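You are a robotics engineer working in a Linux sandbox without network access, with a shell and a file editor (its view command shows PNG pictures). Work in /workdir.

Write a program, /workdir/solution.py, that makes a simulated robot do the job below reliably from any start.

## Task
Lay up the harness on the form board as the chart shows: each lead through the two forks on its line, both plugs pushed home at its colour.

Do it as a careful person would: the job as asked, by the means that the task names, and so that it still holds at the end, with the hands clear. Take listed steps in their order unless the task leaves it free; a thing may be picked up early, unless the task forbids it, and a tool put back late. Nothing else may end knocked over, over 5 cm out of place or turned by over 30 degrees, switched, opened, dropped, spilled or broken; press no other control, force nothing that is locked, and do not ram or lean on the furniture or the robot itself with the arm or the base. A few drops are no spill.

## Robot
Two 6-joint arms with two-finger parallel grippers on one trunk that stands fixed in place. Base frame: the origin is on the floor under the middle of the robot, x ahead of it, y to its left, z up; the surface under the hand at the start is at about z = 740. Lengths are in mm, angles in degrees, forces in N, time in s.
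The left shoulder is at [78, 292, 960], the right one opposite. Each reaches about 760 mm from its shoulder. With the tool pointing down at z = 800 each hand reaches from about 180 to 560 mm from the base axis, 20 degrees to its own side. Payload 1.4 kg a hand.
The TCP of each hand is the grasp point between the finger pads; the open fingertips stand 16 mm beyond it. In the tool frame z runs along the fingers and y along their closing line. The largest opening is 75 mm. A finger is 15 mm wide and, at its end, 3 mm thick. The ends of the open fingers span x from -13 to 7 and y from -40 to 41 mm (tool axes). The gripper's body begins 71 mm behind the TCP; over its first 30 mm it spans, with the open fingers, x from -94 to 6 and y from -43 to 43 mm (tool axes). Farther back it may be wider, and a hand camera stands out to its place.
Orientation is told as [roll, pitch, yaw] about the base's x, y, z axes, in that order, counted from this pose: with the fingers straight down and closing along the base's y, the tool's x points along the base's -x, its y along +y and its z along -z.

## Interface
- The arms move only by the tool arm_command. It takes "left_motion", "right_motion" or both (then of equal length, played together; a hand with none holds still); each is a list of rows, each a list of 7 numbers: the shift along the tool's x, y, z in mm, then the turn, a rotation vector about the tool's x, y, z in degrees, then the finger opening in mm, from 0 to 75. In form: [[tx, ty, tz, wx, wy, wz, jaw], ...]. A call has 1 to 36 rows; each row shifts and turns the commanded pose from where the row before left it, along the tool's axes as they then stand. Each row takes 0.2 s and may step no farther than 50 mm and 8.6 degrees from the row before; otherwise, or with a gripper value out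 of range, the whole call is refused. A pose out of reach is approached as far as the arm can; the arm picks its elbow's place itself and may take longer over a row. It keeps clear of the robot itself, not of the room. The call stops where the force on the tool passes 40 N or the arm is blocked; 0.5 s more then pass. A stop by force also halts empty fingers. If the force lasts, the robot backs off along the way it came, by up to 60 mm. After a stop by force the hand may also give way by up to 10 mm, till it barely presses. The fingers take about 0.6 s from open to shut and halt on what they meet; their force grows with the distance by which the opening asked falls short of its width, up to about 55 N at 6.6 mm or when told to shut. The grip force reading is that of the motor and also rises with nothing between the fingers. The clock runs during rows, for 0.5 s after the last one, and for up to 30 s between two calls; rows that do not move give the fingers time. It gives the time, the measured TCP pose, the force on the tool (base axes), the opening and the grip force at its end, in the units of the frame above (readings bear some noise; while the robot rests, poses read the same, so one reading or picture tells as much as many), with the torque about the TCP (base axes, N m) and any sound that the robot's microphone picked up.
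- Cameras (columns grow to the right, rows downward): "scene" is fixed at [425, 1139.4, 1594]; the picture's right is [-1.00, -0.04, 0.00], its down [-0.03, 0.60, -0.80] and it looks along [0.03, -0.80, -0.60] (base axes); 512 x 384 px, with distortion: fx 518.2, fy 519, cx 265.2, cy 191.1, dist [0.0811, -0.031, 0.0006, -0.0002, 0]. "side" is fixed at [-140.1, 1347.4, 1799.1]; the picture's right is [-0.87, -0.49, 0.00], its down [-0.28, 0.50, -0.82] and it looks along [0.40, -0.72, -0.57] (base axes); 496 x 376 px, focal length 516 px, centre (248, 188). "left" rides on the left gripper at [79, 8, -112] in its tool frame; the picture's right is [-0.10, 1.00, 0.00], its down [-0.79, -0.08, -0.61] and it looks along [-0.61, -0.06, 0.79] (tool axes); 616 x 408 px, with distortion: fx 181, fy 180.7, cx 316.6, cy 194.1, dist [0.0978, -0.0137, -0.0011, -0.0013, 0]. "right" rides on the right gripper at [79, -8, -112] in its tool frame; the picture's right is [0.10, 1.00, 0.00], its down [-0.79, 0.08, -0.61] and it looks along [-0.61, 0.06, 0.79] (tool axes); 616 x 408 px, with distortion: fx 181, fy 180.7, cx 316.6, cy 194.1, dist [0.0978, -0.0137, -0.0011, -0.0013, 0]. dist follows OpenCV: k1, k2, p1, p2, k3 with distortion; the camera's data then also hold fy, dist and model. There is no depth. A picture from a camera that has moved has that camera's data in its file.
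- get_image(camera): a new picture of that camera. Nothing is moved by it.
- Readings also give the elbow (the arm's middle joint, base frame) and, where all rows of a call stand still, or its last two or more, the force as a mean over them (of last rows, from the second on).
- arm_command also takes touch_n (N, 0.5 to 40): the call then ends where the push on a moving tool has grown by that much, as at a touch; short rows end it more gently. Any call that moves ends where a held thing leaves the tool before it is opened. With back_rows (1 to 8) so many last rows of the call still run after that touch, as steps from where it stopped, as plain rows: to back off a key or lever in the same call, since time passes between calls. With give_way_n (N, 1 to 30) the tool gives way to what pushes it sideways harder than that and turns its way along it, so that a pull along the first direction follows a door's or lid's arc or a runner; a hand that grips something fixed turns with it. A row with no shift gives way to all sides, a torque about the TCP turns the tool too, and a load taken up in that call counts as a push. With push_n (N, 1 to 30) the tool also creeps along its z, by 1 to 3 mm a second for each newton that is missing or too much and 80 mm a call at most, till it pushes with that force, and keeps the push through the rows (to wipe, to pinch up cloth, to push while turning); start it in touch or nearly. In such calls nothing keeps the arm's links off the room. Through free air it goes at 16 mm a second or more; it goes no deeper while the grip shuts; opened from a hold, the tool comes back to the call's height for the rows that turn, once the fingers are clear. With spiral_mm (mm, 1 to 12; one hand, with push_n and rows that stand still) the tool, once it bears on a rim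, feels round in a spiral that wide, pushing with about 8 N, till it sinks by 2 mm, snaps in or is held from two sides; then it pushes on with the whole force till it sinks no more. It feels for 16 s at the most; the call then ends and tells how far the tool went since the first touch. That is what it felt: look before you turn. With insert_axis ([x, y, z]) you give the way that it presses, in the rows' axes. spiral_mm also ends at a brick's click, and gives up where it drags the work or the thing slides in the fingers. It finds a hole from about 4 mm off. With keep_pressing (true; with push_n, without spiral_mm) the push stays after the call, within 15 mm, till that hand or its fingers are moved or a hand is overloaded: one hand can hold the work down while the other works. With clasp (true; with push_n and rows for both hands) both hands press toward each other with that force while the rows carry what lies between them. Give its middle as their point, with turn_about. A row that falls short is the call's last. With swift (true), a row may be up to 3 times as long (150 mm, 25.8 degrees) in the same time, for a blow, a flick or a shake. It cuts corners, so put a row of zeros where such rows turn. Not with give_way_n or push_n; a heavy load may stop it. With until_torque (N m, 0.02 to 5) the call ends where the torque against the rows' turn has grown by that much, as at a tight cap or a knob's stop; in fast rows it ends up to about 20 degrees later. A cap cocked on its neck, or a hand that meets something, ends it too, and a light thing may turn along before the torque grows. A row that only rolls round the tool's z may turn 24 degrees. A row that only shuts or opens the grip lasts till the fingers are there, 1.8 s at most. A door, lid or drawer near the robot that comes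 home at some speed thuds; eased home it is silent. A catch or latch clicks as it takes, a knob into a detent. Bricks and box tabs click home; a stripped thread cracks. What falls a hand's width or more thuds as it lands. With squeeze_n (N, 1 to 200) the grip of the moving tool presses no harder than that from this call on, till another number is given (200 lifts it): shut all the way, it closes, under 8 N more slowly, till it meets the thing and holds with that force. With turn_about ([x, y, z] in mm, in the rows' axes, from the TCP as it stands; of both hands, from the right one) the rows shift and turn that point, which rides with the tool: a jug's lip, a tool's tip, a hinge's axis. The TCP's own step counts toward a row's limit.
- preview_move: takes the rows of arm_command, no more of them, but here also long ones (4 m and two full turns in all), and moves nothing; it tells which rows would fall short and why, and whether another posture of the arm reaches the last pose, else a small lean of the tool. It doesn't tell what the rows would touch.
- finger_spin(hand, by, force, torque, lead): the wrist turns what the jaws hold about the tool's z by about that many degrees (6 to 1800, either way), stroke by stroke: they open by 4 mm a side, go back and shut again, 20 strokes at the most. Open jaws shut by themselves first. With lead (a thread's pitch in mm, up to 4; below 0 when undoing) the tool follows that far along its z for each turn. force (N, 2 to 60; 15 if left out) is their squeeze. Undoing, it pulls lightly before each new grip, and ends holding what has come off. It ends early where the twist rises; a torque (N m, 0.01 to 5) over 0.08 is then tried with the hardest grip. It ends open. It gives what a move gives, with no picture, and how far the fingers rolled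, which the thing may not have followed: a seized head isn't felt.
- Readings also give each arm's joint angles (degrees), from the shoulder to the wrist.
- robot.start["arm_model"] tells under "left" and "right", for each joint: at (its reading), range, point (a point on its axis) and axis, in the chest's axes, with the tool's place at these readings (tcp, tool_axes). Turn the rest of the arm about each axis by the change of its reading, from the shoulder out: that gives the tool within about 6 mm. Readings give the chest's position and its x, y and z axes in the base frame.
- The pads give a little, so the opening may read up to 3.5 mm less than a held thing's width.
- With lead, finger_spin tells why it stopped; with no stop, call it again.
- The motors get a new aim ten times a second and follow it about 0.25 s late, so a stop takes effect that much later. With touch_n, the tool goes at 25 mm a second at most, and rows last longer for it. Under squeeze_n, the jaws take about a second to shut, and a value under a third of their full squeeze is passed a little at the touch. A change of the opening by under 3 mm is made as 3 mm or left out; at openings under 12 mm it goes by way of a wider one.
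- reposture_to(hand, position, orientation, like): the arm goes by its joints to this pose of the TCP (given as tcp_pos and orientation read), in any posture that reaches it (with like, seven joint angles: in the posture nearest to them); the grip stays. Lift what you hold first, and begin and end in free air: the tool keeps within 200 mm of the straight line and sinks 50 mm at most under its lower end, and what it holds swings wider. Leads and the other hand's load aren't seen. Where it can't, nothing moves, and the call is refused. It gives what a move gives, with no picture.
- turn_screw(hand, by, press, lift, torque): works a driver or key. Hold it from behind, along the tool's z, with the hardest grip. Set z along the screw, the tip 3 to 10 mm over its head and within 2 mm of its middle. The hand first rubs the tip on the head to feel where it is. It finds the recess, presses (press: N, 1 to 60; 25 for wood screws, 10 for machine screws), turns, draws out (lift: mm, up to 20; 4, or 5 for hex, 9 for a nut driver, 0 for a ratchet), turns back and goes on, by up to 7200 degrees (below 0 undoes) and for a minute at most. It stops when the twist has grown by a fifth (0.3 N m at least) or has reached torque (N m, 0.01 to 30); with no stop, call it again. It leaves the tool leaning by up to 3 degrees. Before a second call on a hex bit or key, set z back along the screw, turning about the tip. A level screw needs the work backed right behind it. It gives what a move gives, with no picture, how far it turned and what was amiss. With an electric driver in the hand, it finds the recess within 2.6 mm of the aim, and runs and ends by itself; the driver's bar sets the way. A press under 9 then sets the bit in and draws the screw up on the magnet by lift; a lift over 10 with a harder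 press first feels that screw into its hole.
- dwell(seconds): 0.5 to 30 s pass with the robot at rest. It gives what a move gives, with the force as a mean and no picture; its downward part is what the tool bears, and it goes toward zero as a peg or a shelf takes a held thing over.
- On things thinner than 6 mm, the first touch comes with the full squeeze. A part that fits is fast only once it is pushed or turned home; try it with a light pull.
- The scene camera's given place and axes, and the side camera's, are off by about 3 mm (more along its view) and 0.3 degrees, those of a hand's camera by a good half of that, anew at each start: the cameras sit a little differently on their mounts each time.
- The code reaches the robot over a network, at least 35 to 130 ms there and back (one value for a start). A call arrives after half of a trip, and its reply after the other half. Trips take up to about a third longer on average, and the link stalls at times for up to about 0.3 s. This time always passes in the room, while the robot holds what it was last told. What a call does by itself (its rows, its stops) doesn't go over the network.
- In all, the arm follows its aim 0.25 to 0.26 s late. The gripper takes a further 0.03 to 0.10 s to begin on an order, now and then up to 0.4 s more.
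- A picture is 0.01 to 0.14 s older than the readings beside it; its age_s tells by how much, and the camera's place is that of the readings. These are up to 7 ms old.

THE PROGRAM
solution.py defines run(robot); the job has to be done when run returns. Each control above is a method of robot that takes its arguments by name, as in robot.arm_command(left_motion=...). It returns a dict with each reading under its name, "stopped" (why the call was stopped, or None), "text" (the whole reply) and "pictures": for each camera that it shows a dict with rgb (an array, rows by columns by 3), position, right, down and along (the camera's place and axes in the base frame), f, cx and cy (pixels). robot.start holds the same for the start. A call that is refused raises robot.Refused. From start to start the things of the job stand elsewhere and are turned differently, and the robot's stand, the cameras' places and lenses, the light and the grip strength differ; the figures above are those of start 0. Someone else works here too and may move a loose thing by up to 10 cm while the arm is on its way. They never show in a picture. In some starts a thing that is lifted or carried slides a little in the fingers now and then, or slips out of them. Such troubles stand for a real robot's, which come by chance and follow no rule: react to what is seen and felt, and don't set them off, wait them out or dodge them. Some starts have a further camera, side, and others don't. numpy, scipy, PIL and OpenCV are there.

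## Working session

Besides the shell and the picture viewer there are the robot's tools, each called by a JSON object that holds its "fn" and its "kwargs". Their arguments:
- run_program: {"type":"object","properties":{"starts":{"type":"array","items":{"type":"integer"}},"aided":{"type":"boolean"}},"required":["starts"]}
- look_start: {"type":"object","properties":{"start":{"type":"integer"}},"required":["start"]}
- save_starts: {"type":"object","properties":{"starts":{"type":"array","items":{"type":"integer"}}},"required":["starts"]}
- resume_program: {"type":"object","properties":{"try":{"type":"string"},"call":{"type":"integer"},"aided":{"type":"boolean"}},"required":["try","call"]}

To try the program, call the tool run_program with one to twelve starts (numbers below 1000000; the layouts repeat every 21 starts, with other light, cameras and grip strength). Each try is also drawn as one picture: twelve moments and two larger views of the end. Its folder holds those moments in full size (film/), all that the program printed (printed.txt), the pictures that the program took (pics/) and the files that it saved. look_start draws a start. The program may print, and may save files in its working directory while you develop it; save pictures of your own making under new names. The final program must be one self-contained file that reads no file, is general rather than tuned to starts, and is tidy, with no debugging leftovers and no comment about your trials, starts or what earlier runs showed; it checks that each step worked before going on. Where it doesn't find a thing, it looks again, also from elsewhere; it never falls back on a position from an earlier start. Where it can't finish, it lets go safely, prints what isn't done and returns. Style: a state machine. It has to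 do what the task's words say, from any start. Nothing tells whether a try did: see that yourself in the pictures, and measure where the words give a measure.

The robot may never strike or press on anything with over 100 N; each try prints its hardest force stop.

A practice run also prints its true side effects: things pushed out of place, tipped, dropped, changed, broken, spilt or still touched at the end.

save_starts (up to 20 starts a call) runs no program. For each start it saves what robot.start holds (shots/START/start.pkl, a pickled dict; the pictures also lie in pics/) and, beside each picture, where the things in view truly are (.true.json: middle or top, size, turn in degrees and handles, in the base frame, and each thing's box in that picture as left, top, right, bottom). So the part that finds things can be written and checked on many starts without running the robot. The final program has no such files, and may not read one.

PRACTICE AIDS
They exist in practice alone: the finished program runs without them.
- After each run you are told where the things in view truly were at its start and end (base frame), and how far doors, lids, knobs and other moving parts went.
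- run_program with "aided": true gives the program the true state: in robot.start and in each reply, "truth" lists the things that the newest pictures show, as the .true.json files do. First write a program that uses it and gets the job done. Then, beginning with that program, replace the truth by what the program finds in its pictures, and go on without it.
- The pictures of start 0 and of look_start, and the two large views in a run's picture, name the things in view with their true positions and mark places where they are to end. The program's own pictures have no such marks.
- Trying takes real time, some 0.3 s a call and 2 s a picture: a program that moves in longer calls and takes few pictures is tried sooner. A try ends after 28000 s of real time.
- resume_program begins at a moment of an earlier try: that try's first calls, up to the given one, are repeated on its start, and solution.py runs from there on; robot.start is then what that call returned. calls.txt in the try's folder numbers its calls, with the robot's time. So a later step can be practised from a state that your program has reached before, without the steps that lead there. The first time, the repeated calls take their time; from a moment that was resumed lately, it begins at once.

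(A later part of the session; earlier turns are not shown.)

```bash
cd /workdir && tail -n 32 src/c_view.py && head -8 src/d_arm.py && cat src/e_*.py src/f_*.py
```

```text
            points, found, normal, outline, shown = self.match_plug(moved(state), board, colour, span)
            if np.sum(outline) < 8:
                return guess, 0.0

            def residuals(x):
                return np.sum((self.project(apply(moved(x), points)) - found) * normal, 1) + x[6] * outline

            for _ in range(3):
                state, _ = robust_step(residuals, state, 0, weights, span / 2.2)
            share = np.sum(np.abs(residuals(state)[outline]) < 0.8) / max(shown, 20)
        return moved(state), share


def fingertips(views, mount, opening):
    """The point between the open fingers' tips (tool frame), or None unless both have shown against the board."""
    brightest, view, pixels, zoom = np.max([v.maps["grey"] for v in views], 0), views[0], [], 4
    window = np.stack(np.meshgrid(np.arange(-12 * zoom, 12 * zoom), np.arange(-8 * zoom, 12 * zoom)), -1) / zoom
    for side in (-1, 1):
        grid = view.project([FINGER_EDGE, side * (opening / 2 + 1.5), FINGERTIP], mount) + window
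        patch = sample(brightest, grid)
        ground = np.median(patch[:8 * zoom])
        finger = patch < (ground + patch.min()) / 2
        top = len(finger) - np.argmax(finger[::-1].sum(1) < 2 * zoom)
        tip = finger[top:top + 3 * zoom]
        if ground < 0.6 or len(tip) < 3 * zoom or np.ptp(np.nonzero(tip)[1]) > 8 * zoom:
            return None
        pixels.append(grid[top:top + 3 * zoom][tip].mean(0))
    rays = view.rays(pixels) @ view.camera[:3, :3] @ mount[:3, :3].T
    lengths = np.linalg.lstsq(np.c_[-rays[0], rays[1]], (opening + 1.5) * Y, rcond=None)[0]
    return mount[:3, 3] + lengths @ rays / 2


# ---------------------------------------------------------------- the arms

CAMERA_MOUNT = {"left": pose((79.2, 8.1, -112.3), turn((-28.46, -31.37, 91.75))),
                "right": pose((78.6, -8.0, -112.5), turn((-30.59, -27.72, 81.12)))}
# Where fingertips() puts the tips when a camera sits exactly on its mount.
TIPS_SEEN = np.array([6.5, 0.0, 9.0])
# N m for a radian, and the share of a joint's give that its motor doesn't read.
JOINT_STIFFNESS = np.array([73.0, 73.0, 73.0, 9.5, 9.5, 9.5])
# ---------------------------------------------------------------- grips, reach and clearance

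BOOT_WIDTH, FORK_HEIGHT, FORK_HALF_GAP = 7.0, 55.0, 11.5
OBSTACLES = np.vstack([HOUSINGS, [[(-BOARD_HALF[0], -BOARD_HALF[1], -40), (BOARD_HALF[0], BOARD_HALF[1], 0)]],
                       [[(x - 21, y - 5, 0), (x + 21, y + 5, FORK_HEIGHT)] for x, y in FORKS]])


def hand_spheres(opening):
    """Centres (tool frame) and radii that outline the fingers, the gripper's body, its camera and its motor."""
    spheres = []
    for z in (16, 11, 5, -3, -12, -22, -33, -44, -55, -66):
        thickness = np.interp(-z, (-16, 12, 41, 66), (3, 8.5, 21, 28))
        for x, y in itertools.product(np.linspace(z - 22, FINGER_EDGE, 2 + (16 - z) // 12), (1, 0, -1)):
            spheres.append((x, y * (opening / 2 + thickness), z, 0))
    spheres += [(x, y, -79, 8) for x in np.linspace(-86, -2, 6) for y in np.linspace(-37, 37, 5)]
    spheres += [(86, 0, -120, 38), (35, 0, -135, 25), (-44, 0, -125, 42)]
    spheres = np.array(spheres, float)
    return spheres[:, :3], spheres[:, 3]


HAND_CENTRES, HAND_RADII = hand_spheres(14)


def boot_grip(roll, tilt):
    """The tool's pose in the plug's frame: fingers shut on the round boot, their straight edge behind the body."""
    lean = np.radians([abs(roll), tilt])
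    rotation = turn(roll * Y) @ turn(-tilt * X) @ np.array([[0, 1, 0], [1, 0, 0], [0, 0, -1.0]])
    beyond = (BODY_HALF[2] - 1 - (BOOT_WIDTH / 2 + 3) * np.sin(lean[0])) / np.cos(lean[0]) - 6 * abs(np.sin(lean[1]))
    edge = np.array([0, -BODY_HALF[1] - (BODY_HALF[2] if tilt > 0 else beyond) * abs(np.tan(lean[1])), 0])
    return pose(edge - rotation @ [FINGER_EDGE, 0, FINGERTIP - max(beyond, 3.5)], rotation)


def clearance(chain, board, tool):
    """How far the hand and wrist keep from the board's fittings and the table; the fingertips may come closer."""
    joints = chain.frames(chain.solve(tool)[0])[0]
    centres = apply(inv(board), np.vstack([apply(tool, HAND_CENTRES), joints[3:5], (joints[2] + 2 * joints[3]) / 3]))
    gaps = np.maximum(OBSTACLES[:, 0] - centres[:, None], centres[:, None] - OBSTACLES[:, 1])
    distance = norm(np.maximum(gaps, 0)) + np.minimum(gaps.max(2), 0)
    lying = centres[:, 2] + BOARD_THICKNESS
    tips = np.r_[HAND_CENTRES[:, 2] > 0, False, False, False]
    on_board = gaps[:, len(HOUSINGS), :2].max(1) < -4
    distance[tips & on_board, len(HOUSINGS)] += 8
    lying[tips] += 8
    return float(np.min(np.minimum(distance.min(1), lying) - np.r_[HAND_RADII, 50, 45, 40]))


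def room(arm, board, tool):
    """How comfortably an arm stands at a pose: below 0 where it can't reach or would touch something."""
    reach = arm.chain.margin(arm.as_read(tool)) - 3
    return reach if reach < 0 else min(reach, 4 * (clearance(arm.chain, board, tool) - 1.5))


def plan_grip(arm, board, plug, stops=()):
    """The easiest grip on a lying plug that also serves at the stops (plug poses): its cost and the grip, or None."""
    best, plug = None, shifted(plug, (board[2, 3] + rest_height(apply(inv(board), plug[:3, 3])) + BODY_HALF[2] - plug[2, 3]) * Z)
    rolls, tilts = range(-65, 66, 5), (0, 10, -10) if stops else range(-30, 31, 10)
    if stops:
        serving = [abs(r) for r in rolls if all(room(arm, board, stop @ boot_grip(r, 0)) > 6 for stop in stops)]
        rolls = [r for r in rolls if abs(r) <= max(20, min(serving, default=40))]
    for cost, roll, tilt in sorted((abs(r) + max(0, abs(r) - 30) + 1.5 * abs(t), r, t) for r in rolls for t in tilts):
        if best and cost >= best[0]:
            break
        grip, rooms = boot_grip(roll, tilt), []
        for place in (plug, shifted(plug, 50 * Z), *stops):
            rooms.append(room(arm, board, place @ grip))
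            if rooms[-1] < 0:
                break
        cost += 1.5 * max(0, 10 - min(rooms)) + 1.5 * max(0, 18 - min(rooms[2:], default=18))
        if min(rooms) >= 0 and (not best or cost < best[0]):
            best = cost, grip
    return best


def reaching(arm, point):
    """The most upright pose, with the camera to the outside, that brings a tool to a point with ease."""
    way = point - arm.chain.base
    heading, upright = turn(np.degrees(np.arctan2(way[1], way[0])) * Z), turn(-90 * arm.outward[1] * Z) @ DOWN
    tools = [pose(point, heading @ turn(-lean * Y) @ upright) for lean in range(0, 140, 5)]
    return max(tools, key=lambda tool: min(arm.chain.margin(tool), 14))


def within_reach(arm, point):
    """The point itself, or the nearest one at its height that the arm reaches."""
    for share in np.arange(1, 0.3, -0.025):
        nearer = point + (arm.chain.base - point) * (1 - share, 1 - share, 0)
        if arm.chain.margin(reaching(arm, nearer)) > 9:
            break
    return nearer


def facing(position, way):
    """A level plug's pose with its nose pointing that way."""
    return pose(position, turn(np.degrees(np.arctan2(-way[0], way[1])) * Z))


def socket_poses(colour):
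    """Poses (board frame) of a lead's two plugs when they are home."""
    a, _, b, _ = LINES[colour]
    return (facing([a[0], a[1] - BODY_HALF[1], HOLE_HEIGHT], Y), facing([b[0], b[1] + BODY_HALF[1], HOLE_HEIGHT], -Y))


def laying_poses(colour):
    """Poses (board frame) of a lead's plugs that let it sag into both its forks."""
    first, second = (np.r_[FORKS[i], 0] for i in (0, LINES[colour][1]))
    inward = 4 * np.sign(second[0]) * X
    way = unit(second - first - 2 * inward)
    a = first + inward - 95 * way
    return facing(a + 42 * Z, -way), facing(a + (LEAD_LENGTH[colour] - 10) * way + 52 * Z, way)


# ---------------------------------------------------------------- finding the board and the plugs

TABLE_HEIGHT = 740.0


def plan_grid(x_range, y_range, z, cell):
    xs, ys = np.arange(*x_range, cell), np.arange(*y_range, cell)
    return np.stack(np.broadcast_arrays(xs[:, None], ys[None], z), -1).astype(float)


def find_board(view):
    """The board's pose as a view shows it; None where it doesn't show."""
    cell, half = 4.0, (65, 95)
    grid = plan_grid((100, 1000), (-800, 800), TABLE_HEIGHT + BOARD_THICKNESS, cell)
    pixels = view.project(grid)
    plan = np.where(view.open_at(pixels), np.minimum(sample(view.maps["white"], pixels), 0.8), 0.3).astype(np.float32)
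    local = plan_grid(*[(-h * cell, (h + 0.5) * cell) for h in half], 0, cell)
    guesses = []
    for yaw in range(-24, 25, 3):
        beyond = (np.abs(local @ turn(yaw * Z))[..., :2] - BOARD_HALF).max(-1)
        inside, outside = (beyond < 0) & (beyond > -30), (beyond > 0) & (beyond < 24)
        pattern = (inside / inside.sum() - outside / outside.sum()).astype(np.float32)
        scores = cv2.matchTemplate(plan, pattern, cv2.TM_CCORR)
        for i, j in np.argwhere(scores >= cv2.dilate(scores, np.ones((9, 9), np.uint8))):
            guesses.append((scores[i, j], pose(grid[i + half[0], j + half[1]], turn(yaw * Z))))
    best, board = 0.4, None
    for _, guess in sorted(guesses, key=lambda g: -g[0])[:6]:
        for along in (0, -25, 25, -50, 50, -75, 75):
            start = guess @ pose(along * Y)
            state, _, fitting, shown = view.fit_board(np.eye(4), inv(start) @ view.camera, (12, 12, 5, 0.3, 0.3, 2),
                                                      spans=(5, 4, 3, 2.5, 2))
            if fitting >= 100 and fitting > best * shown:
                best, board = fitting / shown, start @ inv(nudged(np.eye(4), state))
        if best > 0.5:
            break
    trace("board", None, round(best, 2))
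    return board


def rest_height(points):
    """Height of the surface (board frame) under points: the board or the table."""
    return np.where(np.all(np.abs(points[..., :2]) < BOARD_HALF, -1), 0.0, -BOARD_THICKNESS)


def plug_probes():
    """Points in a lying plug's frame that should show its colour, and points around it that should not."""
    inside = [(x, y, z) for x in (-7, 0, 7) for y in (-11, -4, 4, 11) for z in (-3, 6)]
    inside += [(x, y, 1) for x in (-4, 4) for y in (17, 23)] * 3 + [(0, y, -3) for y in (-28, -34, -40)]
    outside = [(x, y, 0) for x in (-17, 17) for y in (-12, -4, 4, 12)] + [(x, 32, 0) for x in (-6, 0, 6)]
    outside += [(x, y, 0) for x in (-1, 1) for x, y in ((13 * x, 23), (9 * x, -21), (9 * x, -27))] + [(0, -19, 0)] * 2
    return np.array(inside, float), np.array(outside, float)


PROBES_INSIDE, PROBES_OUTSIDE = plug_probes()


def find_plugs(view, board, colour):
    """Plugs of a colour that lie on the table or the board: pairs of a worth up to 1 and a pose, best first."""
    cell = 2.5
    grid = plan_grid((-230, 380), (-700, 700), 0, cell)
    grid[..., 2] = rest_height(grid) + BODY_HALF[2]
    pixels = view.project(apply(board, grid))
    plan = sample(view.purity(colour), pixels) * view.open_at(pixels, 1)
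    bulk, around = cv2.blur(plan, (7, 7)), cv2.blur(plan, (33, 33))
    peaks = (bulk > 0.5) & (around < 0.45) & (bulk + 1e-3 >= cv2.dilate(bulk, np.ones((9, 9), np.uint8)))
    count, _, _, middles = cv2.connectedComponentsWithStats(cv2.dilate(peaks.astype(np.uint8), np.ones((3, 3), np.uint8)))
    eye, found = apply(inv(board), view.camera[:3, 3]), []
    turns = np.array([turn(yaw * Z) for yaw in range(0, 360, 10)])
    shifts = plan_grid((-12, 13), (-12, 13), 0, 3).reshape(-1, 3)
    ring = 42 * turns[::2, :, 0] - BODY_HALF[2] * Z
    for j, i in np.round(middles[1:count]).astype(int):
        middle = grid[i, j]
        if ray_hits_boxes(middle, (eye - middle)[None], HOUSINGS + [[2.0], [-2.0]], 1)[0]:
            continue
        on_paper = np.mean(sample(view.maps["white"], view.project(apply(board, middle + ring))) > 0.45) > 0.4
        if on_paper and np.any(np.abs(middle[:2]) > BOARD_HALF + 25):
            continue
        worth = 0
        for probes, sign in ((PROBES_INSIDE, 1), (PROBES_OUTSIDE, -1)):
            points = middle + shifts[:, None, None] + np.einsum("tij,pj->tpi", turns, probes)
            worth = worth + sign * sample(view.purity(colour), view.project(apply(board, points))).mean(-1)
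        s, t = np.unravel_index(worth.argmax(), worth.shape)
        place = middle + shifts[s]
        place[2] = rest_height(place) + BODY_HALF[2]
        found.append((float(worth[s, t]), board @ pose(place, turns[t])))
    kept = []
    for worth, plug in sorted(found, key=lambda f: -f[0]):
        if worth > 0.4 and all(norm(plug[:3, 3] - other[:3, 3]) > 30 for _, other in kept):
            kept.append((worth, plug))
    return kept


def likeliest_plugs(sightings, known, length):
    """The loose plugs of a lead that several views agree on best, beside its known plugs; None while in doubt."""
    votes = []
    for _, plug in sorted(itertools.chain(*sightings), key=lambda f: -f[0]):
        others = known + [p for _, p in votes]
        if all(norm(plug[:3, 3] - other[:3, 3]) > 30 for other in others):
            near = [max((w for w, p in found if norm(p[:3, 3] - plug[:3, 3]) < 22), default=0) for found in sightings]
            votes.append((sum(max(0, worth - 0.5) for worth in near), plug))
    choices = []
    for chosen in itertools.combinations([vote for vote in votes if vote[0] > 0.25], 2 - len(known)):
        a, b = known + [plug for _, plug in chosen]
        if norm(a[:3, 3] - b[:3, 3]) < length + 35:
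            choices.append((sum(vote for vote, _ in chosen), [plug for _, plug in chosen]))
    return max(choices, key=lambda choice: choice[0])[1] if choices else None


def pointing_away(plug, other, length):
    """A plug's pose, turned end for end if it points at its fellow although the lead between them lies straight."""
    way = (plug - other)[:3, 3]
    return plug @ END_FOR_END if norm(way) > 0.9 * length and unit(way) @ plug[:3, 1] < -0.3 else plug


def misses_fork(views, board, colour, fork):
    """Whether several views agree that a lead passes a fork elsewhere than between its prongs."""
    places = plan_grid((-70, 71), (2, 80), 0, 2.0)[..., [0, 2, 1]].reshape(-1, 3)
    ways = unit([(x, 1, z) for x in (-1.2, -0.8, -0.4, 0, 0.4, 0.8, 1.2) for z in (-0.4, 0, 0.4)])
    worth = 0
    for side in (-1, 1):
        points = apply(board, np.r_[fork, 0] + places[:, None, None] + side * ways[:, None] * np.arange(0, 16, 4.0)[:, None])
        total, count = 0, 0
        for view in views:
            pixels = view.project(points)
            seen = view.open_at(pixels)
            total, count = total + np.sum(seen * sample(view.purity(colour), pixels), -1), count + np.sum(seen, -1)
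        worth = worth + (total / np.maximum(count, 10)).max(1) / 2
    inside = (np.abs(places[:, 0]) < FORK_HALF_GAP) & (places[:, 2] < FORK_HEIGHT - 10)
    trace("fork", None, colour[0], *[f"{worth[m].max():.2f}@{places[m][worth[m].argmax(), 0]:.0f},{places[m][worth[m].argmax(), 2]:.0f}" for m in (inside, ~inside)])
    return worth[~inside].max() > max(0.5, worth[inside].max() + 0.05)


def best_way(worth):
    """The row, for each column, of the unbroken way across a map that gathers the most worth."""
    totals = [worth[:, 0]]
    for column in worth.T[1:]:
        before = np.pad(totals[-1], 1, constant_values=-np.inf)
        totals.append(column + np.max([before[:-2] - 0.1, before[1:-1], before[2:] - 0.1], 0))
    rows = [int(totals[-1].argmax())]
    for total in totals[-2::-1]:
        near = np.clip(rows[-1] + np.array([0, -1, 1]), 0, len(total) - 1)
        rows.append(near[np.argmax(total[near] - (0, 0.1, 0.1))])
    return np.array(rows[::-1])


def trace_leads(views, board):
    """Follows the loose leads across the table.

    Gives their colours in the order in which they come free (those in front first, upper before lower),
    and the colours of those that run into the chart's fold and out of it again."""
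    cell = 1.5
    grid = plan_grid((-230, 300), (-560, 560), 3 - BOARD_THICKNESS, cell)
    points, nearest = apply(board, grid), np.where(np.all(np.abs(grid[..., :2]) < BOARD_HALF + 5, -1), 0, 450.0)
    plans, white, dark = np.zeros((len(COLOURS), *nearest.shape)), np.zeros(nearest.shape), np.zeros(nearest.shape)
    for view in views:
        pixels, far = view.project(points), norm(points - view.camera[:3, 3])
        better, close = view.open_at(pixels) & (far < nearest), view.open_at(pixels) & (far < 350)
        plans[:, better] = [sample(view.purity(colour), pixels[better]) for colour in COLOURS]
        nearest[better] = far[better]
        rgb = sample(view.rgb, pixels)
        bright = rgb.min(2) > np.maximum(0.42, 0.75 * rgb.max(2))
        white, dark = white + (close & bright), dark + (close & ~bright)
    paper = ((white > dark) & (grid[..., 0] > BOARD_HALF[0] + 45)).astype(np.uint8)
    for operation, size in ((cv2.MORPH_OPEN, 3), (cv2.MORPH_CLOSE, 15)):
        paper = cv2.morphologyEx(paper, operation, np.ones((size, size), np.uint8))
    ranks, caught = {}, set()
    for colour, own in zip(COLOURS, plans):
        others = np.clip(2 * (plans.sum(0) - own) - 1, 0, 1)
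        way = best_way(own - others), np.arange(own.shape[1])
        depth = own[way] @ grid[way][:, 0] / (own[way].sum() + 1)
        ranks[colour] = depth > 0, round(others[way].sum()), depth
        bare = cell * np.cumsum(own[way] * (1 - paper[way]))
        hidden = cell * np.sum(paper[way] * (bare > 30) * (bare < bare[-1] - 30))
        trace("rank", None, colour, round(bare[-1]), round(others[way].sum(), 1), hidden)
        if hidden > 5:
            caught.add(colour)
    return sorted(COLOURS, key=ranks.get), caught
```

```bash
cd /workdir && cat src/g_*.py
```

```text
# ---------------------------------------------------------------- handling one plug

LOOSE, HELD, HOME, SEATED = "lying loose", "held", "home and held", "in its socket and let go"
# How far a plug may be off its guess, along and about its own axes.
GRIPPED_SPREAD, HELD_SPREAD = (2, 3, 0.7, 2, 3, 6), (0.5, 1.5, 0.25, 4, 1, 3)
SLID_SPREAD, SEATED_SPREAD = (1.5, 5, 1.5, 14, 10, 6), (0.7, 5, 0.3, 1.5, 0.7, 4)
WIDE_SPANS = (14, 11, 8, 6, 4, 3, 2.5, 2.5)
# How deep the nose is when it has reached the latch, and the widest gap that shows beside a plug that is home.
AT_LATCH, HOME_GAP = 4.5, 1.7
TOUCH_FORCE, FEED_FORCES, HOME_FORCES = 2.0, (7, 9, 11, 13), (28, 33, 38, 43)


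class End:
    """One end of a lead with the hand that works it."""

    def __init__(self, rig, colour, index):
        self.rig, self.colour, self.index, self.arm = rig, colour, index, rig.arms[index]
        self.socket = rig.board @ socket_poses(colour)[index]
        self.mouth, self.stops = self.socket @ pose(BODY_HALF[1] * Y), (self.socket, self.before_socket(18))
        self.state, self.lying, self.hold, self.berth = LOOSE, None, None, None
        self.grip, self.square, self.misses = None, False, 0

    def before_socket(self, gap):
        return self.socket @ pose([0, -NOSE_LENGTH - gap, 0])

    def tool_for(self, plug):
        return plug @ inv(self.hold)

    def eased(self, plug, most=60):
        """The tool's pose that carries the plug there, rolled about the lead no more than reach and room ask for."""
        tools = {roll: self.tool_for(plug @ pose(rotation=turn(roll * Y))) for roll in range(-most, most + 1, 5)}
        return tools[max(tools, key=lambda roll: min(room(self.arm, self.rig.board, tools[roll]), 12) - 0.1 * abs(roll))]

    @property
    def plug(self):
        return self.lying if self.state == LOOSE else self.arm.tool @ self.hold if self.state == HELD else self.socket

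    def rest_level(self):
        board = self.rig.board
        lying = board[2, 3] + rest_height(apply(inv(board), self.lying[:3, 3])) + BODY_HALF[2]
        return lying if self.state == LOOSE else self.socket[2, 3]

    def sight(self, reach=150):
        """Finds the lying plug anew, within reach of where it was; tells whether it is there."""
        view, board = self.rig.look(self.arm), self.rig.board
        spread = (5, 5, 0.5 + 1.5 * view.doubt, 1, 1, 8)
        plug, share = view.fit_plug(board, self.colour, self.lying, spread)
        if share < 0.88:
            rough = [f for f in find_plugs(view, board, self.colour) if norm((f[1] - self.lying)[:3, 3]) < reach][:3]
            fits = [view.fit_plug(board, self.colour, guess, spread) for _, p in rough for guess in (p, p @ END_FOR_END)]
            plug, share = max([(plug, share), *fits, *[(p, 0.65 * worth) for worth, p in rough]], key=lambda f: f[1])
        trace("sight", self, view, plug, share, view.doubt)
        plug = self.arm.tool @ inv(view.tool) @ plug
        self.lying = facing(plug[:3, 3], plug[:3, 1]) if share > 0.55 else None
        return share > 0.55

    def plan(self):
        """The cost of the best grip on the lying plug, that grip, and whether it is square: fit for the socket too."""
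        for stops in (self.stops, ()):
            plan = plan_grip(self.arm, self.rig.board, self.lying, stops)
            if plan:
                return *plan, bool(stops)
        return np.inf, None, False

    def pick(self, grip, square):
        """Takes the plug by its boot; tells whether the hand holds it. Breaks off if the plug has moved.

        The fingers come down behind the plug's body and close up to it. Where the hand leans, the lower one leads,
        so that the upper can't ride onto the body, and slides along the table till it is under the boot."""
        rig, arm, planned = self.rig, self.arm, self.lying
        slant, outward = abs(grip[0, 2]), np.sign(grip[0, 2]) * X
        askew = pose(BOOT, turn(-11 * grip[0, 2] * Z)) @ pose(-BOOT)
        short, under, ahead = -9 * slant ** 2, max(0, 10 * slant - 4), 5 + 4 * slant
        press = -4 - 6 * slant - 14 * max(0, slant - 0.5) if self.state == LOOSE else 0

        def tool(forth, out, height):
            return {arm: self.lying @ pose(forth * Y + out * outward + height * Z) @ askew @ grip}

        def way_to(forth, out):
            return (tool(forth, out, 0)[arm] - arm.tool)[:3, 3] * (1, 1, 0)

        arm.jaw = 17
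        for height in (70, 20)[int(norm((arm.tool - tool(-7, short, 40)[arm])[:3, 3]) < 40):]:
            if not (rig.travel(arm, tool(-7, short, height)[arm]) and self.sight()):
                return False
            change = step_between(planned, self.lying)
            if norm(change[:3]) > 25 or abs(change[5]) > 12:
                return False
        for _ in range(3):
            if norm(way_to(-7, short)) > 2 and not rig.move(tool(-7, short, 15), stride=6):
                return False
        if norm(way_to(-7, short)) > 6 or not rig.move(tool(-7, short, 2), stride=5):
            return False
        trace("low", self, step_between(tool(-7, short, 2)[arm], arm.tool)[:3] @ self.lying[:3, :3])
        arm.jaw = 12.5
        shifts = way_to(-7, short / 4) + slant * Z, (ahead + 6) * self.lying[:3, 1]
        rig.shift_joints(arm, *[arm.joint_step(np.r_[shift, 0, 0, 0], FINGERTIP * Z) for shift in shifts])
        rig.move(tool(ahead, short / 4, press), tool(ahead, under, press - 4 * slant), stride=2.5, touching=True)
        rig.set_jaws({arm: 0})
        self.lying = self.lying @ askew
        if self.measure_grip(grip, slant) and (self.sits_square() or not square):
            self.state, self.grip, self.square = HELD, grip, square
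        else:
            self.let_go()
        return self.state == HELD

    def measure_grip(self, grip, slant):
        """Finds how the plug sits in the fingers that have just shut; tells whether they hold its boot."""
        view = self.rig.look(self.arm, loaded=True)
        shift = apply(view.tool @ inv(grip), BOOT) - apply(self.lying, BOOT)
        guess = shifted(self.lying, np.r_[shift[:2], 0.5 + self.rest_level() - self.lying[2, 3]])
        spread = GRIPPED_SPREAD + np.array([0, 0, view.doubt, 4 * slant, 10 * slant, 0])
        plug, share = view.fit_plug(self.rig.board, self.colour, guess, spread, BOOT, WIDE_SPANS)
        self.hold = inv(view.tool) @ plug
        trace("shut", self, view, plug, share, self.arm.force)
        return share > 0.5 and (4 if self.misses else 5.5) < self.arm.width < 8.5 and apply(self.hold, BOOT)[2] < FINGERTIP + 1

    def sits_square(self):
        """Whether the fingers hold the whole boot, well inside their tips."""
        boot = apply(self.hold, BOOT)
        return self.arm.width > 6.1 and boot[0] < 5.5 and boot[2] < FINGERTIP - 1.5

    def follow(self, view):
        """Follows the plug's slipping in the fingers; tells whether it is still there."""
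        guess, board = view.tool @ self.hold, self.rig.board
        plug, share = view.fit_plug(board, self.colour, guess, HELD_SPREAD, BOOT)
        if share < 0.7:
            slid, better = view.fit_plug(board, self.colour, guess, SLID_SPREAD, BOOT, WIDE_SPANS)
            if better > share + 0.15:
                plug, share = slid, better
        if share > 0.55:
            self.hold = inv(view.tool) @ plug
        self.share = share  # trace
        return share > 0.3 and self.arm.width > 1.5

    def check_hold(self):
        view = self.rig.look(self.arm)
        if not self.follow(view):
            self.state, self.lying = LOOSE, None
        trace("hold", self, view, view.tool @ self.hold, self.share)
        return self.state == HELD

    def let_go(self):
        """Opens the fingers a little and draws them up and away from the plug."""
        self.rig.set_jaws({self.arm: 16})
        tool = self.arm.tool
        clear = shifted(tool, -14 * tool[:3, 2] - 3 * tool[:3, 0] + 4 * Z)
        self.rig.move({self.arm: clear}, {self.arm: shifted(clear, 35 * Z)}, stride=12, touching=True)

    def watch(self, loaded=True):
        """Notes where the nose's tip and the boot stand from the socket's mouth, and how deep the nose is in it.

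        A picture tells least along its line of sight; so the depth is read where that line meets the socket's axis."""
        view = self.rig.look(self.arm, loaded)
        self.follow(view)
        self.nose, self.boot = apply(inv(self.mouth) @ view.tool @ self.hold, [NOSE_TIP, BOOT])
        sight = self.nose - apply(inv(self.mouth), view.camera[:3, 3])
        self.unsure = unit(sight * (1, 0, 1))
        nearest = self.nose - sight * (self.nose @ self.unsure) / (sight @ self.unsure)
        self.depth = nearest[1] if norm(nearest[::2]) < 1.7 and norm(nearest - self.nose) < 10 else -np.inf
        trace("nose", self, view, view.tool @ self.hold, self.share, self.nose, max(self.depth, -9.9), self.boot, apply(self.hold, BOOT), self.arm.width)

    def sits_home(self):
        """Looks from above, and in doubt once more from elsewhere, whether the plug sits all the way in its socket."""
        for shift in (45 * Z, 55 * Z + 20 * self.arm.outward):
            self.rig.travel(self.arm, shifted(self.socket @ self.grip, shift))
            view = self.rig.look(self.arm)
            plug, share = view.fit_plug(self.rig.board, self.colour, self.socket, SEATED_SPREAD, BODY_HALF[1] * Y)
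            gap = -apply(inv(self.mouth) @ plug, BODY_HALF * [(-1, 1, 0), (1, 1, 0)])[:, 1].min()
            trace("seated", self, view, plug, share, gap)
            if share > 0.55 and gap < HOME_GAP:
                return True
        return False

    def change(self, shift=(0, 0, 0), force=0.0, roll=0.0):
        """The change of the joints that shifts the nose (socket's axes), adds to its push and rolls it."""
        arm, axes, nose = self.arm, self.socket[:3, :3], apply(self.hold, NOSE_TIP)
        return arm.joint_step(np.r_[axes @ shift, roll * axes[:, 1]], nose) + arm.yield_to(force * axes[:, 1], nose)

    def work(self, *changes, loaded=True):
        done = self.rig.shift_joints(self.arm, *changes)
        self.watch(loaded)
        return done

    def caught(self):
        return self.depth + self.nose[1] > 1.6

    def find_mouth(self):
        """Sets the nose lightly on the socket's face and sweeps it, along the line of sight, till its chamfer catches."""
        self.rig.move({self.arm: self.tool_for(self.before_socket(8))}, stride=6)
        self.watch(loaded=False)
        for _ in range(3):
            if norm(self.nose[::2]) > 2.5 or self.nose[1] < -9:
                self.work(self.change(-self.nose - 5 * Y), loaded=False)
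        for count in range(8):
            along = self.nose @ self.unsure
            aside, way = self.nose * (1, 0, 1) - along * self.unsure, -1 if along > 2.5 else 1
            start, end = -way * max(4, abs(along)), way * min(7 + count, 10)
            changes = [self.change((start - along) * self.unsure - aside),
                       self.change((max(0, -self.nose[1]) + (count > 0)) * Y, TOUCH_FORCE * (count == 0))]
            if norm(aside) < 3.5:
                changes += [self.change((end - start) / 3 * self.unsure)] * 3 + [self.change((2 * way - end) * self.unsure)]
            trace("sweep", self)
            if not self.work(*changes):
                return False
            if self.caught():
                return True
        return False

    def feed(self):
        """Keeps the boot in line and rolls the caught nose to and fro till it slides in up to the latch."""
        for count, more in enumerate(np.diff([TOUCH_FORCE, *FEED_FORCES])):
            if self.depth >= AT_LATCH or not self.caught():
                break
            roll = 5 + 2 * count
            trace("work", self)
            self.work(self.change(1.5 * Y - self.boot * (1, 0, 1), more),
                      *[self.change(roll=share * roll) for share in (1, -2, 1)])
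        return self.depth >= AT_LATCH

    def push_home(self):
        """Gives the fed plug short, ever firmer pushes; tells whether it has snapped home."""
        arm = self.arm
        for force in HOME_FORCES:
            rest, push = arm.q + arm.sag + self.change(6 * Y - self.boot * (1, 0, 1)), self.change(force=1)
            forces = [*np.arange(12, force, 5), force, force, force, *np.arange(force - 6, 2, -6), 2, 2]
            self.rig.play({arm: [arm.command_for(rest + f * push) for f in forces]})
            trace("push", self, force, "snap" * self.rig.snapped or "-", self.arm.force)
            self.watch()
            if self.rig.snapped or self.depth < AT_LATCH:
                break
        return self.rig.snapped

    def withdraw(self):
        """Takes the push off the plug and draws it straight back till it is clear of the socket."""
        self.work(self.arm.q + self.arm.sag - self.arm.aim, self.change(-(max(self.nose[1], 0) + 12) * Y))
        for _ in range(8):
            if self.nose[1] > -5:
                self.work(self.change(-4 * Y, -2), *[self.change(roll=roll) for roll in (3, -6, 3)])
        return self.nose[1] <= -5

    def unplug(self):
        """Draws a plug that is home, and still in the fingers, out of its socket."""
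        self.state = HELD
        self.watch()
        self.withdraw()

    def take_back(self):
        """Grips a plug that was left in its socket again and draws it out. One that isn't there counts as loose."""
        for _ in range(3):
            self.lying = self.socket
            if self.pick(self.grip, True):
                self.unplug()
            elif self.lying is None:
                self.state = LOOSE
            if self.state != SEATED:
                break

    def insert(self):
        """Takes the plug from before its socket home, or back again; tells whether it is home."""
        self.rig.snapped = False
        if self.find_mouth() and self.feed() and self.push_home():
            self.state = HOME
        else:
            self.withdraw()
        return self.state == HOME
```

```bash
cd /workdir && cat src/h_*.py dev/trace.py dev/main.py
```

```text
# ---------------------------------------------------------------- the job, as a state machine

# How far before the board's middle a lead is laid out, and how far apart the hands keep.
LANE, HAND_GAP = 145.0, 250.0
STEPS_PER_LEAD = 44


class Setback(Exception):
    """A carrying move was stopped, or a plug is no longer held."""


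class Job:
    """Each state is a method that does its step, checks it and returns the next state."""

    def __init__(self, robot):
        self.rig = Rig(robot)
        self.leads, self.waiting, self.caught, self.routed, self.done = {}, [], set(), set(), set()
        self.colour, self.ends, self.steps, self.swapped = None, [], 0, False

    def run(self):
        state = self.find_the_board
        while state:
            trace("STATE", None, state.__name__, self.colour)
            self.steps += 1
            try:
                state = state()
            except (Setback, self.rig.robot.Refused):
                state = self.take_stock
            if self.steps > STEPS_PER_LEAD and state != self.next_lead:
                state, self.steps = self.give_up_lead, 0

    # ---- helpers

    def those(self, state):
        return [end for end in self.ends if end.state == state]

    def carry(self, *stages, stride):
        if not self.rig.move(*stages, stride=stride):
            raise Setback

    def check_holds(self):
        if not all([end.check_hold() for end in self.those(HELD)]):
            raise Setback

    def lane_spot(self, end, out):
        """Where a plug lies in front of the board, so far out to its hand's side."""
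        middle = np.array([self.rig.board[0, 3] - LANE, 0, TABLE_HEIGHT + BODY_HALF[2]])
        return facing(middle + out * end.arm.outward, end.arm.outward)

    def put_down(self, spots):
        """Lowers the held plugs to their spots and lets go of those that want a better grip."""
        self.carry({end.arm: end.eased(shifted(spot, 16 * Z), 25) for end, spot in spots.items()}, stride=20)
        for end, spot in spots.items():
            if not end.square:
                self.carry({end.arm: end.eased(shifted(spot, 1.5 * Z), 25)}, stride=6)
                end.let_go()
                end.state, end.lying, end.misses = LOOSE, spot, 0

    def aloft(self):
        """How high over the board the lower of the held plugs is."""
        return min(end.plug[2, 3] for end in self.those(HELD)) - self.rig.board[2, 3]

    def lookouts(self):
        """Pairs of poses from which the hands survey the table on both sides of the board."""
        for x, y, lean in ((400, 330, 0), (540, 380, 25), (520, 230, 25), (420, 500, 0), (540, 500, 30)):
            yield {arm: pose(np.array([x, 0, 930]) + y * arm.outward,
                             turn(-lean * Y) @ turn(-90 * arm.outward[1] * Z) @ DOWN) for arm in self.rig.arms}

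    # ---- states

    def find_the_board(self):
        rig = self.rig
        views = {name: View(rig.robot.start["pictures"][name]) for name in rig.fixed}
        for lookout in (*self.lookouts(), None):
            boards = {name: find_board(view) for name, view in views.items()}
            found = [board for board in boards.values() if board is not None]
            if found or not lookout:
                break
            rig.move(lookout)
            views = {name: rig.picture(name) for name in rig.fixed}
        if not found:
            return self.finish
        x, y = np.mean([board[:2, 3] for board in found], 0)
        yaw = np.mean([turn_of(board[:3, :3])[2] for board in found])
        rig.board = pose((x, y, TABLE_HEIGHT + BOARD_THICKNESS), turn(yaw * Z))
        for name, board in boards.items():
            if board is not None:
                rig.fixed[name] = rig.board @ inv(board) @ views[name].camera
        return self.calibrate

    def calibrate(self):
        """Finds how each camera sits on its hand, by the fingertips, and each arm's error, by the board."""
        rig = self.rig
        views, tips = {arm: [] for arm in rig.arms}, {}
        for count, (x, y) in enumerate(((-150, 150), (-110, 175), (-135, 200), (-95, 155), (-165, 185))):
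            rig.move({arm: rig.board @ pose(np.array([x, 0, 125]) + y * arm.outward, turn(-15 * Y) @ DOWN)
                      for arm in rig.arms})
            for arm in rig.arms:
                views[arm].append(rig.shoot(arm))
                tips[arm] = fingertips(views[arm], arm.mount, WIDEST)
            if count > 0 and all(tip is not None for tip in tips.values()):
                break
        for arm in rig.arms:
            if tips[arm] is not None:
                arm.mount = shifted(arm.mount, np.clip(TIPS_SEEN - tips[arm], -7, 7))
            for view in views[arm]:
                rig.place(arm, view)
            trace("tips", None, tips[arm], [view.counts for view in views[arm]])
        return self.survey

    def survey(self):
        """Looks along both sides of the board to see in which order the leads come free.

        Each lead has a second turn, in which it is checked once more or tried again.
        One that is caught in the chart's fold is left alone: pulling it would drag the chart along."""
        rig, views = self.rig, []
        for x, y in ((-130, 120), (-130, -120), (130, -120), (130, 120)):
            points = {arm: apply(rig.board, (x, y, 110) + 170 * arm.outward) for arm in rig.arms}
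            rig.move({arm: reaching(arm, within_reach(arm, point)) for arm, point in points.items()})
            views += [rig.look(arm) for arm in rig.arms]
        rig.move(next(self.lookouts()))
        order, self.caught = trace_leads(views, rig.board)
        self.waiting = 2 * [colour for colour in order if colour not in self.caught]
        self.leads = {colour: [End(rig, colour, index) for index in (0, 1)] for colour in COLOURS}
        return self.next_lead

    def next_lead(self):
        if not self.waiting:
            return self.finish
        self.colour, self.steps, self.swapped = self.waiting.pop(0), 0, False
        self.ends = self.leads[self.colour]
        for end in self.ends:
            end.lying, end.misses = None, 0
        return self.inspect_plugs if self.those(SEATED) else self.locate

    def locate(self):
        """Looks for the loose plugs whose places aren't known, from more and more places."""
        rig = self.rig
        missing = [end for end in self.those(LOOSE) if end.lying is None]
        if not missing:
            return self.pick
        known = [end.plug for end in self.ends if end not in missing]
        free = [end.arm for end in self.those(LOOSE)]
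        sightings = []
        for lookout in (None, *self.lookouts()):
            if lookout:
                for arm in free:
                    rig.travel(arm, lookout[arm])
            for view in [rig.overview(name) for name in rig.fixed] + [rig.look(arm) for arm in free]:
                sightings.append(find_plugs(view, rig.board, self.colour))
            plugs = likeliest_plugs(sightings, known, LEAD_LENGTH[self.colour])
            if plugs:
                for end, plug in zip(missing, sorted(plugs, key=lambda p: -p[1, 3])):
                    other = next(p for p in known + plugs if p is not plug)
                    end.lying = pointing_away(plug, other, LEAD_LENGTH[self.colour])
                    trace("found", end, plug[:3, 3], turn_of(plug[:3, :3])[2].round(), end.lying is not plug)
                return self.pick
        return self.hoist if self.those(HELD) else self.give_up_lead

    def pick(self):
        """Takes the loose plugs, the easier first, each in its hand.

        After misses any grip will do that carries the plug to a better place.
        If neither hand can take its plug, they try each other's."""
        first, second = self.ends
        plans = {end: end.plan() for end in self.those(LOOSE)}
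        for end in sorted(plans, key=lambda end: plans[end][0]):
            _, grip, square = plans[end]
            if self.those(HELD) and first.plug[1, 3] - second.plug[1, 3] < HAND_GAP:
                break
            tries = 2 if self.those(HELD) and not square else 5
            square = square and end.misses < 2
            trace("plan", end, square, grip is not None and rt(grip))
            end.berth = end.lying if square else None
            if grip is not None and end.misses < tries and not end.pick(grip, square):
                end.misses += 1
                return self.pick if end.lying is not None else self.locate
        if self.those(HELD):
            return self.hoist if self.those(LOOSE) else self.lift
        if self.swapped:
            return self.give_up_lead
        self.rig.park(*self.rig.arms)
        first.lying, second.lying, first.misses, second.misses, self.swapped = second.lying, first.lying, 1, 1, True
        return self.pick

    def hoist(self):
        """Lifts the lead by its one held plug till it hangs free, and pays it out in front of the board."""
        (held,), (free,) = self.those(HELD), self.those(LOOSE)
        rig, arm, length = self.rig, held.arm, LEAD_LENGTH[self.colour]
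        rig.park(free.arm)
        start = arm.tool[:3, 3] + 90 * Z
        foot = start - length / 2 * arm.outward if free.lying is None else free.lying[:3, 3]
        hanging, clear = TABLE_HEIGHT + length - 10, TABLE_HEIGHT + length + 90
        over = within_reach(arm, np.r_[foot[:2], hanging])
        landing = self.lane_spot(held, 130 - length / 2)[:3, 3] * (1, 1, 0) + 15 * X
        rise = [start + (over - start) * (1 - np.cos(a), 1 - np.cos(a), np.sin(a)) for a in np.radians((25, 50, 70, 90))]
        self.carry({arm: shifted(arm.tool, 40 * Z)}, *[{arm: reaching(arm, point)} for point in rise], stride=18)
        trace("hang", held)
        self.carry(*[{arm: reaching(arm, point)} for point in (within_reach(arm, np.r_[over[:2], clear]), landing + clear * Z)], stride=10)
        trace("hang", held)
        self.check_holds()
        spot = self.lane_spot(held, 100 + length / 2)
        touch, low = landing + hanging * Z, spot[:3, 3] + 120 * Z
        self.carry(*[{arm: reaching(arm, touch + (low - touch) * share)} for share in np.linspace(0, 1, 6)], stride=14)
        self.check_holds()
        free.lying, free.misses = None, 0
        self.put_down({held: spot})
        return self.locate

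    def lift(self):
        """Raises both plugs till the lead between them hangs above the forks."""
        span = norm((self.ends[0].plug - self.ends[1].plug)[:2, 3])
        sag = np.sqrt(max(0, LEAD_LENGTH[self.colour] ** 2 - span ** 2)) / 2
        height = self.rig.board[2, 3] + np.clip(sag + 30, 135, 260)
        self.routed.discard(self.colour)
        self.carry({end.arm: shifted(end.arm.tool, 30 * Z) for end in self.ends},
                   {end.arm: end.eased(shifted(end.plug, (height - end.plug[2, 3]) * Z)) for end in self.ends}, stride=20)
        self.check_holds()
        for end in self.ends:
            end.square = end.square and end.sits_square()
        return self.lay if all(end.square for end in self.ends) else self.set_down

    def set_down(self):
        """Lays the lead out where its plugs can be gripped squarely: back where it lay, or in front of the board."""
        length, spots = LEAD_LENGTH[self.colour], {end: end.berth for end in self.ends}
        first, second = spots.values()
        if first is None or second is None or abs(norm((first - second)[:3, 3]) - length + 20) > 30:
            spots = {end: self.lane_spot(end, length / 2 - 10) for end in self.ends}
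        self.carry({end.arm: end.eased(shifted(spots[end], (self.aloft() + 5) * Z)) for end in self.ends}, stride=25)
        self.check_holds()
        self.put_down(spots)
        return self.pick

    def lay(self):
        """Lowers the lead, held by both plugs, into its two forks, and brings the first plug before its socket.

        The second plug swings round its fork at full stretch, so that no slack drapes over another socket."""
        board, (first, second) = self.rig.board, self.ends
        places = {end: board @ laying_poses(self.colour)[end.index] for end in self.ends}

        def over(height):
            return {end.arm: end.eased(shifted(places[end], height * Z)) for end in self.ends}

        self.carry(over(max(85, self.aloft() - 50)), over(85), stride=25)
        self.check_holds()
        self.carry(over(75), over(0), stride=12)
        fork = apply(board, np.r_[FORKS[LINES[self.colour][1]], 0])
        laid, way = (places[second][:3, 3] - fork) * (1, 1, 0), unit((second.socket[:3, 3] - fork) * (1, 1, 0))

        def stretched(length, way):
            return second.eased(facing(fork + length * way + 58 * Z, way))

        used = norm(apply(inv(board), first.socket[:3, 3])[:2] - FORKS[0]) + norm(FORKS[1] - FORKS[0]) + 15
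        self.carry({second.arm: stretched(norm(laid) + 4, unit(unit(laid) + way))}, {second.arm: stretched(norm(laid) + 4, way)},
                   {first.arm: first.tool_for(shifted(first.before_socket(18), 22 * Z)),
                    second.arm: stretched(LEAD_LENGTH[self.colour] - used, way)}, stride=10)
        return self.plug_in

    def plug_in(self):
        """Brings the next held plug before its socket and pushes it home."""
        end = self.those(HELD)[0]
        self.carry({end.arm: end.tool_for(shifted(end.before_socket(18), (22, 32)[end.index] * Z))},
                   {end.arm: end.tool_for(end.before_socket(18))}, stride=10)
        for _ in range(3):
            if not end.check_hold():
                break
            if end.insert():
                return self.plug_in if self.those(HELD) else self.release
        end.square = False
        return self.take_stock

    def release(self):
        for end in self.those(HOME):
            end.let_go()
            end.state = SEATED
        return self.inspect_plugs

    def inspect_plugs(self):
        """Looks whether both plugs sit home; one that doesn't is drawn out and plugged in anew."""
        faulty = [end for end in self.ends if end.state != SEATED or not end.sits_home()]
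        if not faulty:
            return self.next_lead if self.colour in self.done else self.inspect_forks
        self.done.discard(self.colour)
        for end in faulty:
            if end.state == SEATED:
                end.take_back()
        return self.plug_in if all(end.state == HELD for end in faulty) else self.take_stock

    def inspect_forks(self):
        """Looks from several places whether the lead runs through both its forks."""
        rig, arm, views = self.rig, self.rig.arms[0], []
        if self.colour not in self.routed:
            rig.park(rig.arms[1])
            for x, y in ((-60, 90), (30, 90), (45, -40), (-55, -40)):
                rig.travel(arm, reaching(arm, apply(rig.board, (x, y, 100))))
                views.append(rig.look(arm))
                trace("survey", self.ends[0], views[-1], self.ends[0].socket, 0.0)
            rig.park(arm)
            if any([misses_fork(views, rig.board, self.colour, fork) for fork in FORKS[[0, LINES[self.colour][1]]]]):
                return self.take_stock
        self.routed.add(self.colour)
        self.done.add(self.colour)
        return self.next_lead

    def take_stock(self):
        """After a setback, sees what the hands still hold, frees the plugs from their sockets and starts afresh."""
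        for end in self.those(HOME):
            end.unplug()
        for end in self.those(HELD):
            end.check_hold()
        for end in self.those(LOOSE):
            end.let_go()
            end.lying, end.misses = None, 0
        for end in self.those(SEATED):
            end.take_back()
        return self.give_up_lead if self.those(SEATED) else self.locate if self.those(LOOSE) else self.lift

    def give_up_lead(self):
        """Lets go of the lead; what hangs free of the board is laid down in front of it first."""
        if self.those(HELD) and self.aloft() > 70:
            for end in self.ends:
                end.square = False
            with contextlib.suppress(Setback):
                self.put_down({end: self.lane_spot(end, LEAD_LENGTH[self.colour] / 2 - 10) for end in self.those(HELD)})
        for end in self.those(HELD) + self.those(HOME):
            end.let_go()
            end.state = SEATED if end.state == HOME else LOOSE
        self.rig.park(*self.rig.arms)
        return self.next_lead

    def finish(self):
        if self.leads:
            self.rig.park(*self.rig.arms)
        for colour in COLOURS:
            if colour not in self.done:
                print(f"Not done: the {colour} lead" + (", which is caught in the chart." if colour in self.caught else "."))


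def run(robot):
    Job(robot).run()
import pickle,time
np.set_printoptions(precision=1,suppress=True,linewidth=200)
SPY=None
VAR={}
class Spy:
    def __init__(s,robot):
        global SPY; SPY=s
        s.robot=robot; s.start=robot.start; s.Refused=robot.Refused; s.log=[]; s.truth=robot.start.get('truth'); s.n=0; s.t0=time.time(); s.ev=[]; s.lines=[]
    def __getattr__(s,name):
        f=getattr(s.robot,name)
        def g(**kw):
            r=f(**kw); s.n+=1
            if r.get('truth'): s.truth=r['truth']
            s.log.append((name,kw,{k:v for k,v in r.items() if k!='pictures'}))
            if name!='get_image' and name!='preview_move':
                ex=[l for l in r['text'].split('\n') if l.split(':')[0] not in r and 'joints allow' not in l]
                ex+=[f'{k}: {v}' for k,v in r.items() if 'reach' in k]
                if r['stopped'] or ex or r.get('heard') not in (None,'snap'): say('   #',s.n,r['stopped'],[x[:150] for x in ex],r.get('heard'))
            return r
        return g
    def dump(s): open('trace.txt','w').write('\n'.join(s.lines)+'\n'); pickle.dump(s.log,open('log.pkl','wb')); pickle.dump(s.ev,open('ev.pkl','wb')); print('real',round(time.time()-s.t0))
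    def plug(s,col,near):
        if not s.truth: return None
        T=s.truth['things'] if isinstance(s.truth,dict) else s.truth
        T=[t for t in T if t['name']==col+' plug']
        return min(T,key=lambda t:norm(np.array(t['centre'])-near)) if T else None
def tplug(t):
    R=turn(t['yaw']*Z); return pose(np.array(t['centre'])+[0,0,.5]-2*R[:,1],R)
R0=np.array([[0,1,0],[1,0,0],[0,0,-1.]])
def rt(G): return f"{np.degrees(np.arctan2(G[0,2],-G[2,2])):.0f}/{np.degrees(np.arcsin(G[1,2])):.0f}"
def trace(tag,e,*a):
    name=e.colour[0]+'AB'[e.index] if hasattr(e,'index') else ''
    if tag=='settle': SPY.lines.append(f'{SPY.n} ~ {a[0]}'); return
    if a and isinstance(a[0],View):
        v,p,s=a[:3]; t=SPY.plug(e.colour,p[:3,3]); H=inv(v.tool)@p
        SPY.ev.append((SPY.n,tag,e.colour,e.index,v.camera,v.tool,p,s,t,e.rig.board))
        d=''
        off=e.rig.board[:3,3]-[530,50*round(e.rig.board[1,3]/50),752]; TB=pose(e.rig.board[:3,3]-off); p=TB@inv(e.rig.board)@p
        if t: d=f"err {apply(p,[0,2,0])-t['centre']} y{(np.degrees(np.arctan2(-p[0,1],p[1,1]))-t['yaw']+180)%360-180:.0f} p{180-np.degrees(np.arccos(p[2,1]))-t['tilt']:.0f}"
        if t and tag=='nose':
            ax=turn(t['yaw']*Z)@turn((t['tilt']-90)*X)@Y; d+=f" TRUE {apply(inv(TB@inv(e.rig.board)@e.socket),t['centre']+24*ax)-14*Y} p{t['tilt']-90}"
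        h=f"boot {apply(H,BOOT)} {turn_of(H[:3,:3]@R0)} w {e.arm.width}" if tag in('shut','hold') else ''
        say(SPY.n,tag,name,v.counts,f'{s:.2f}',h,d,*[round(float(x),1) if isinstance(x,float) else x for x in a[3:]])
    else: say(SPY.n,tag,name,*a)
def say(*a): SPY.lines.append(' '.join(map(str,a)))
def note(*a): say(*a); print(*a)


def run(robot):
    robot=Spy(robot); job=Job(robot)
    try:
        job.run()
        robot.get_image(camera='scene')
        if robot.truth:
            out=''
            for col in COLOURS:
                for i,S in enumerate(socket_poses(col)):
                    S=pose([530,50*round(job.rig.board[1,3]/50),752])@S; t=robot.plug(col,S[:3,3])
                    out+=f" {col[0]}{'AB'[i]} "+('?' if not t else f"{apply(inv(S),t['centre'])[1]-2:.0f}")
            note(out)
        say(' '.join(l.split(' ',2)[2] for l in robot.lines if ' fork ' in l))
        note('calls',robot.n,'time',round(job.rig.arms[0].time),'states',sum('STATE' in l for l in robot.lines))
    finally: robot.dump()
```

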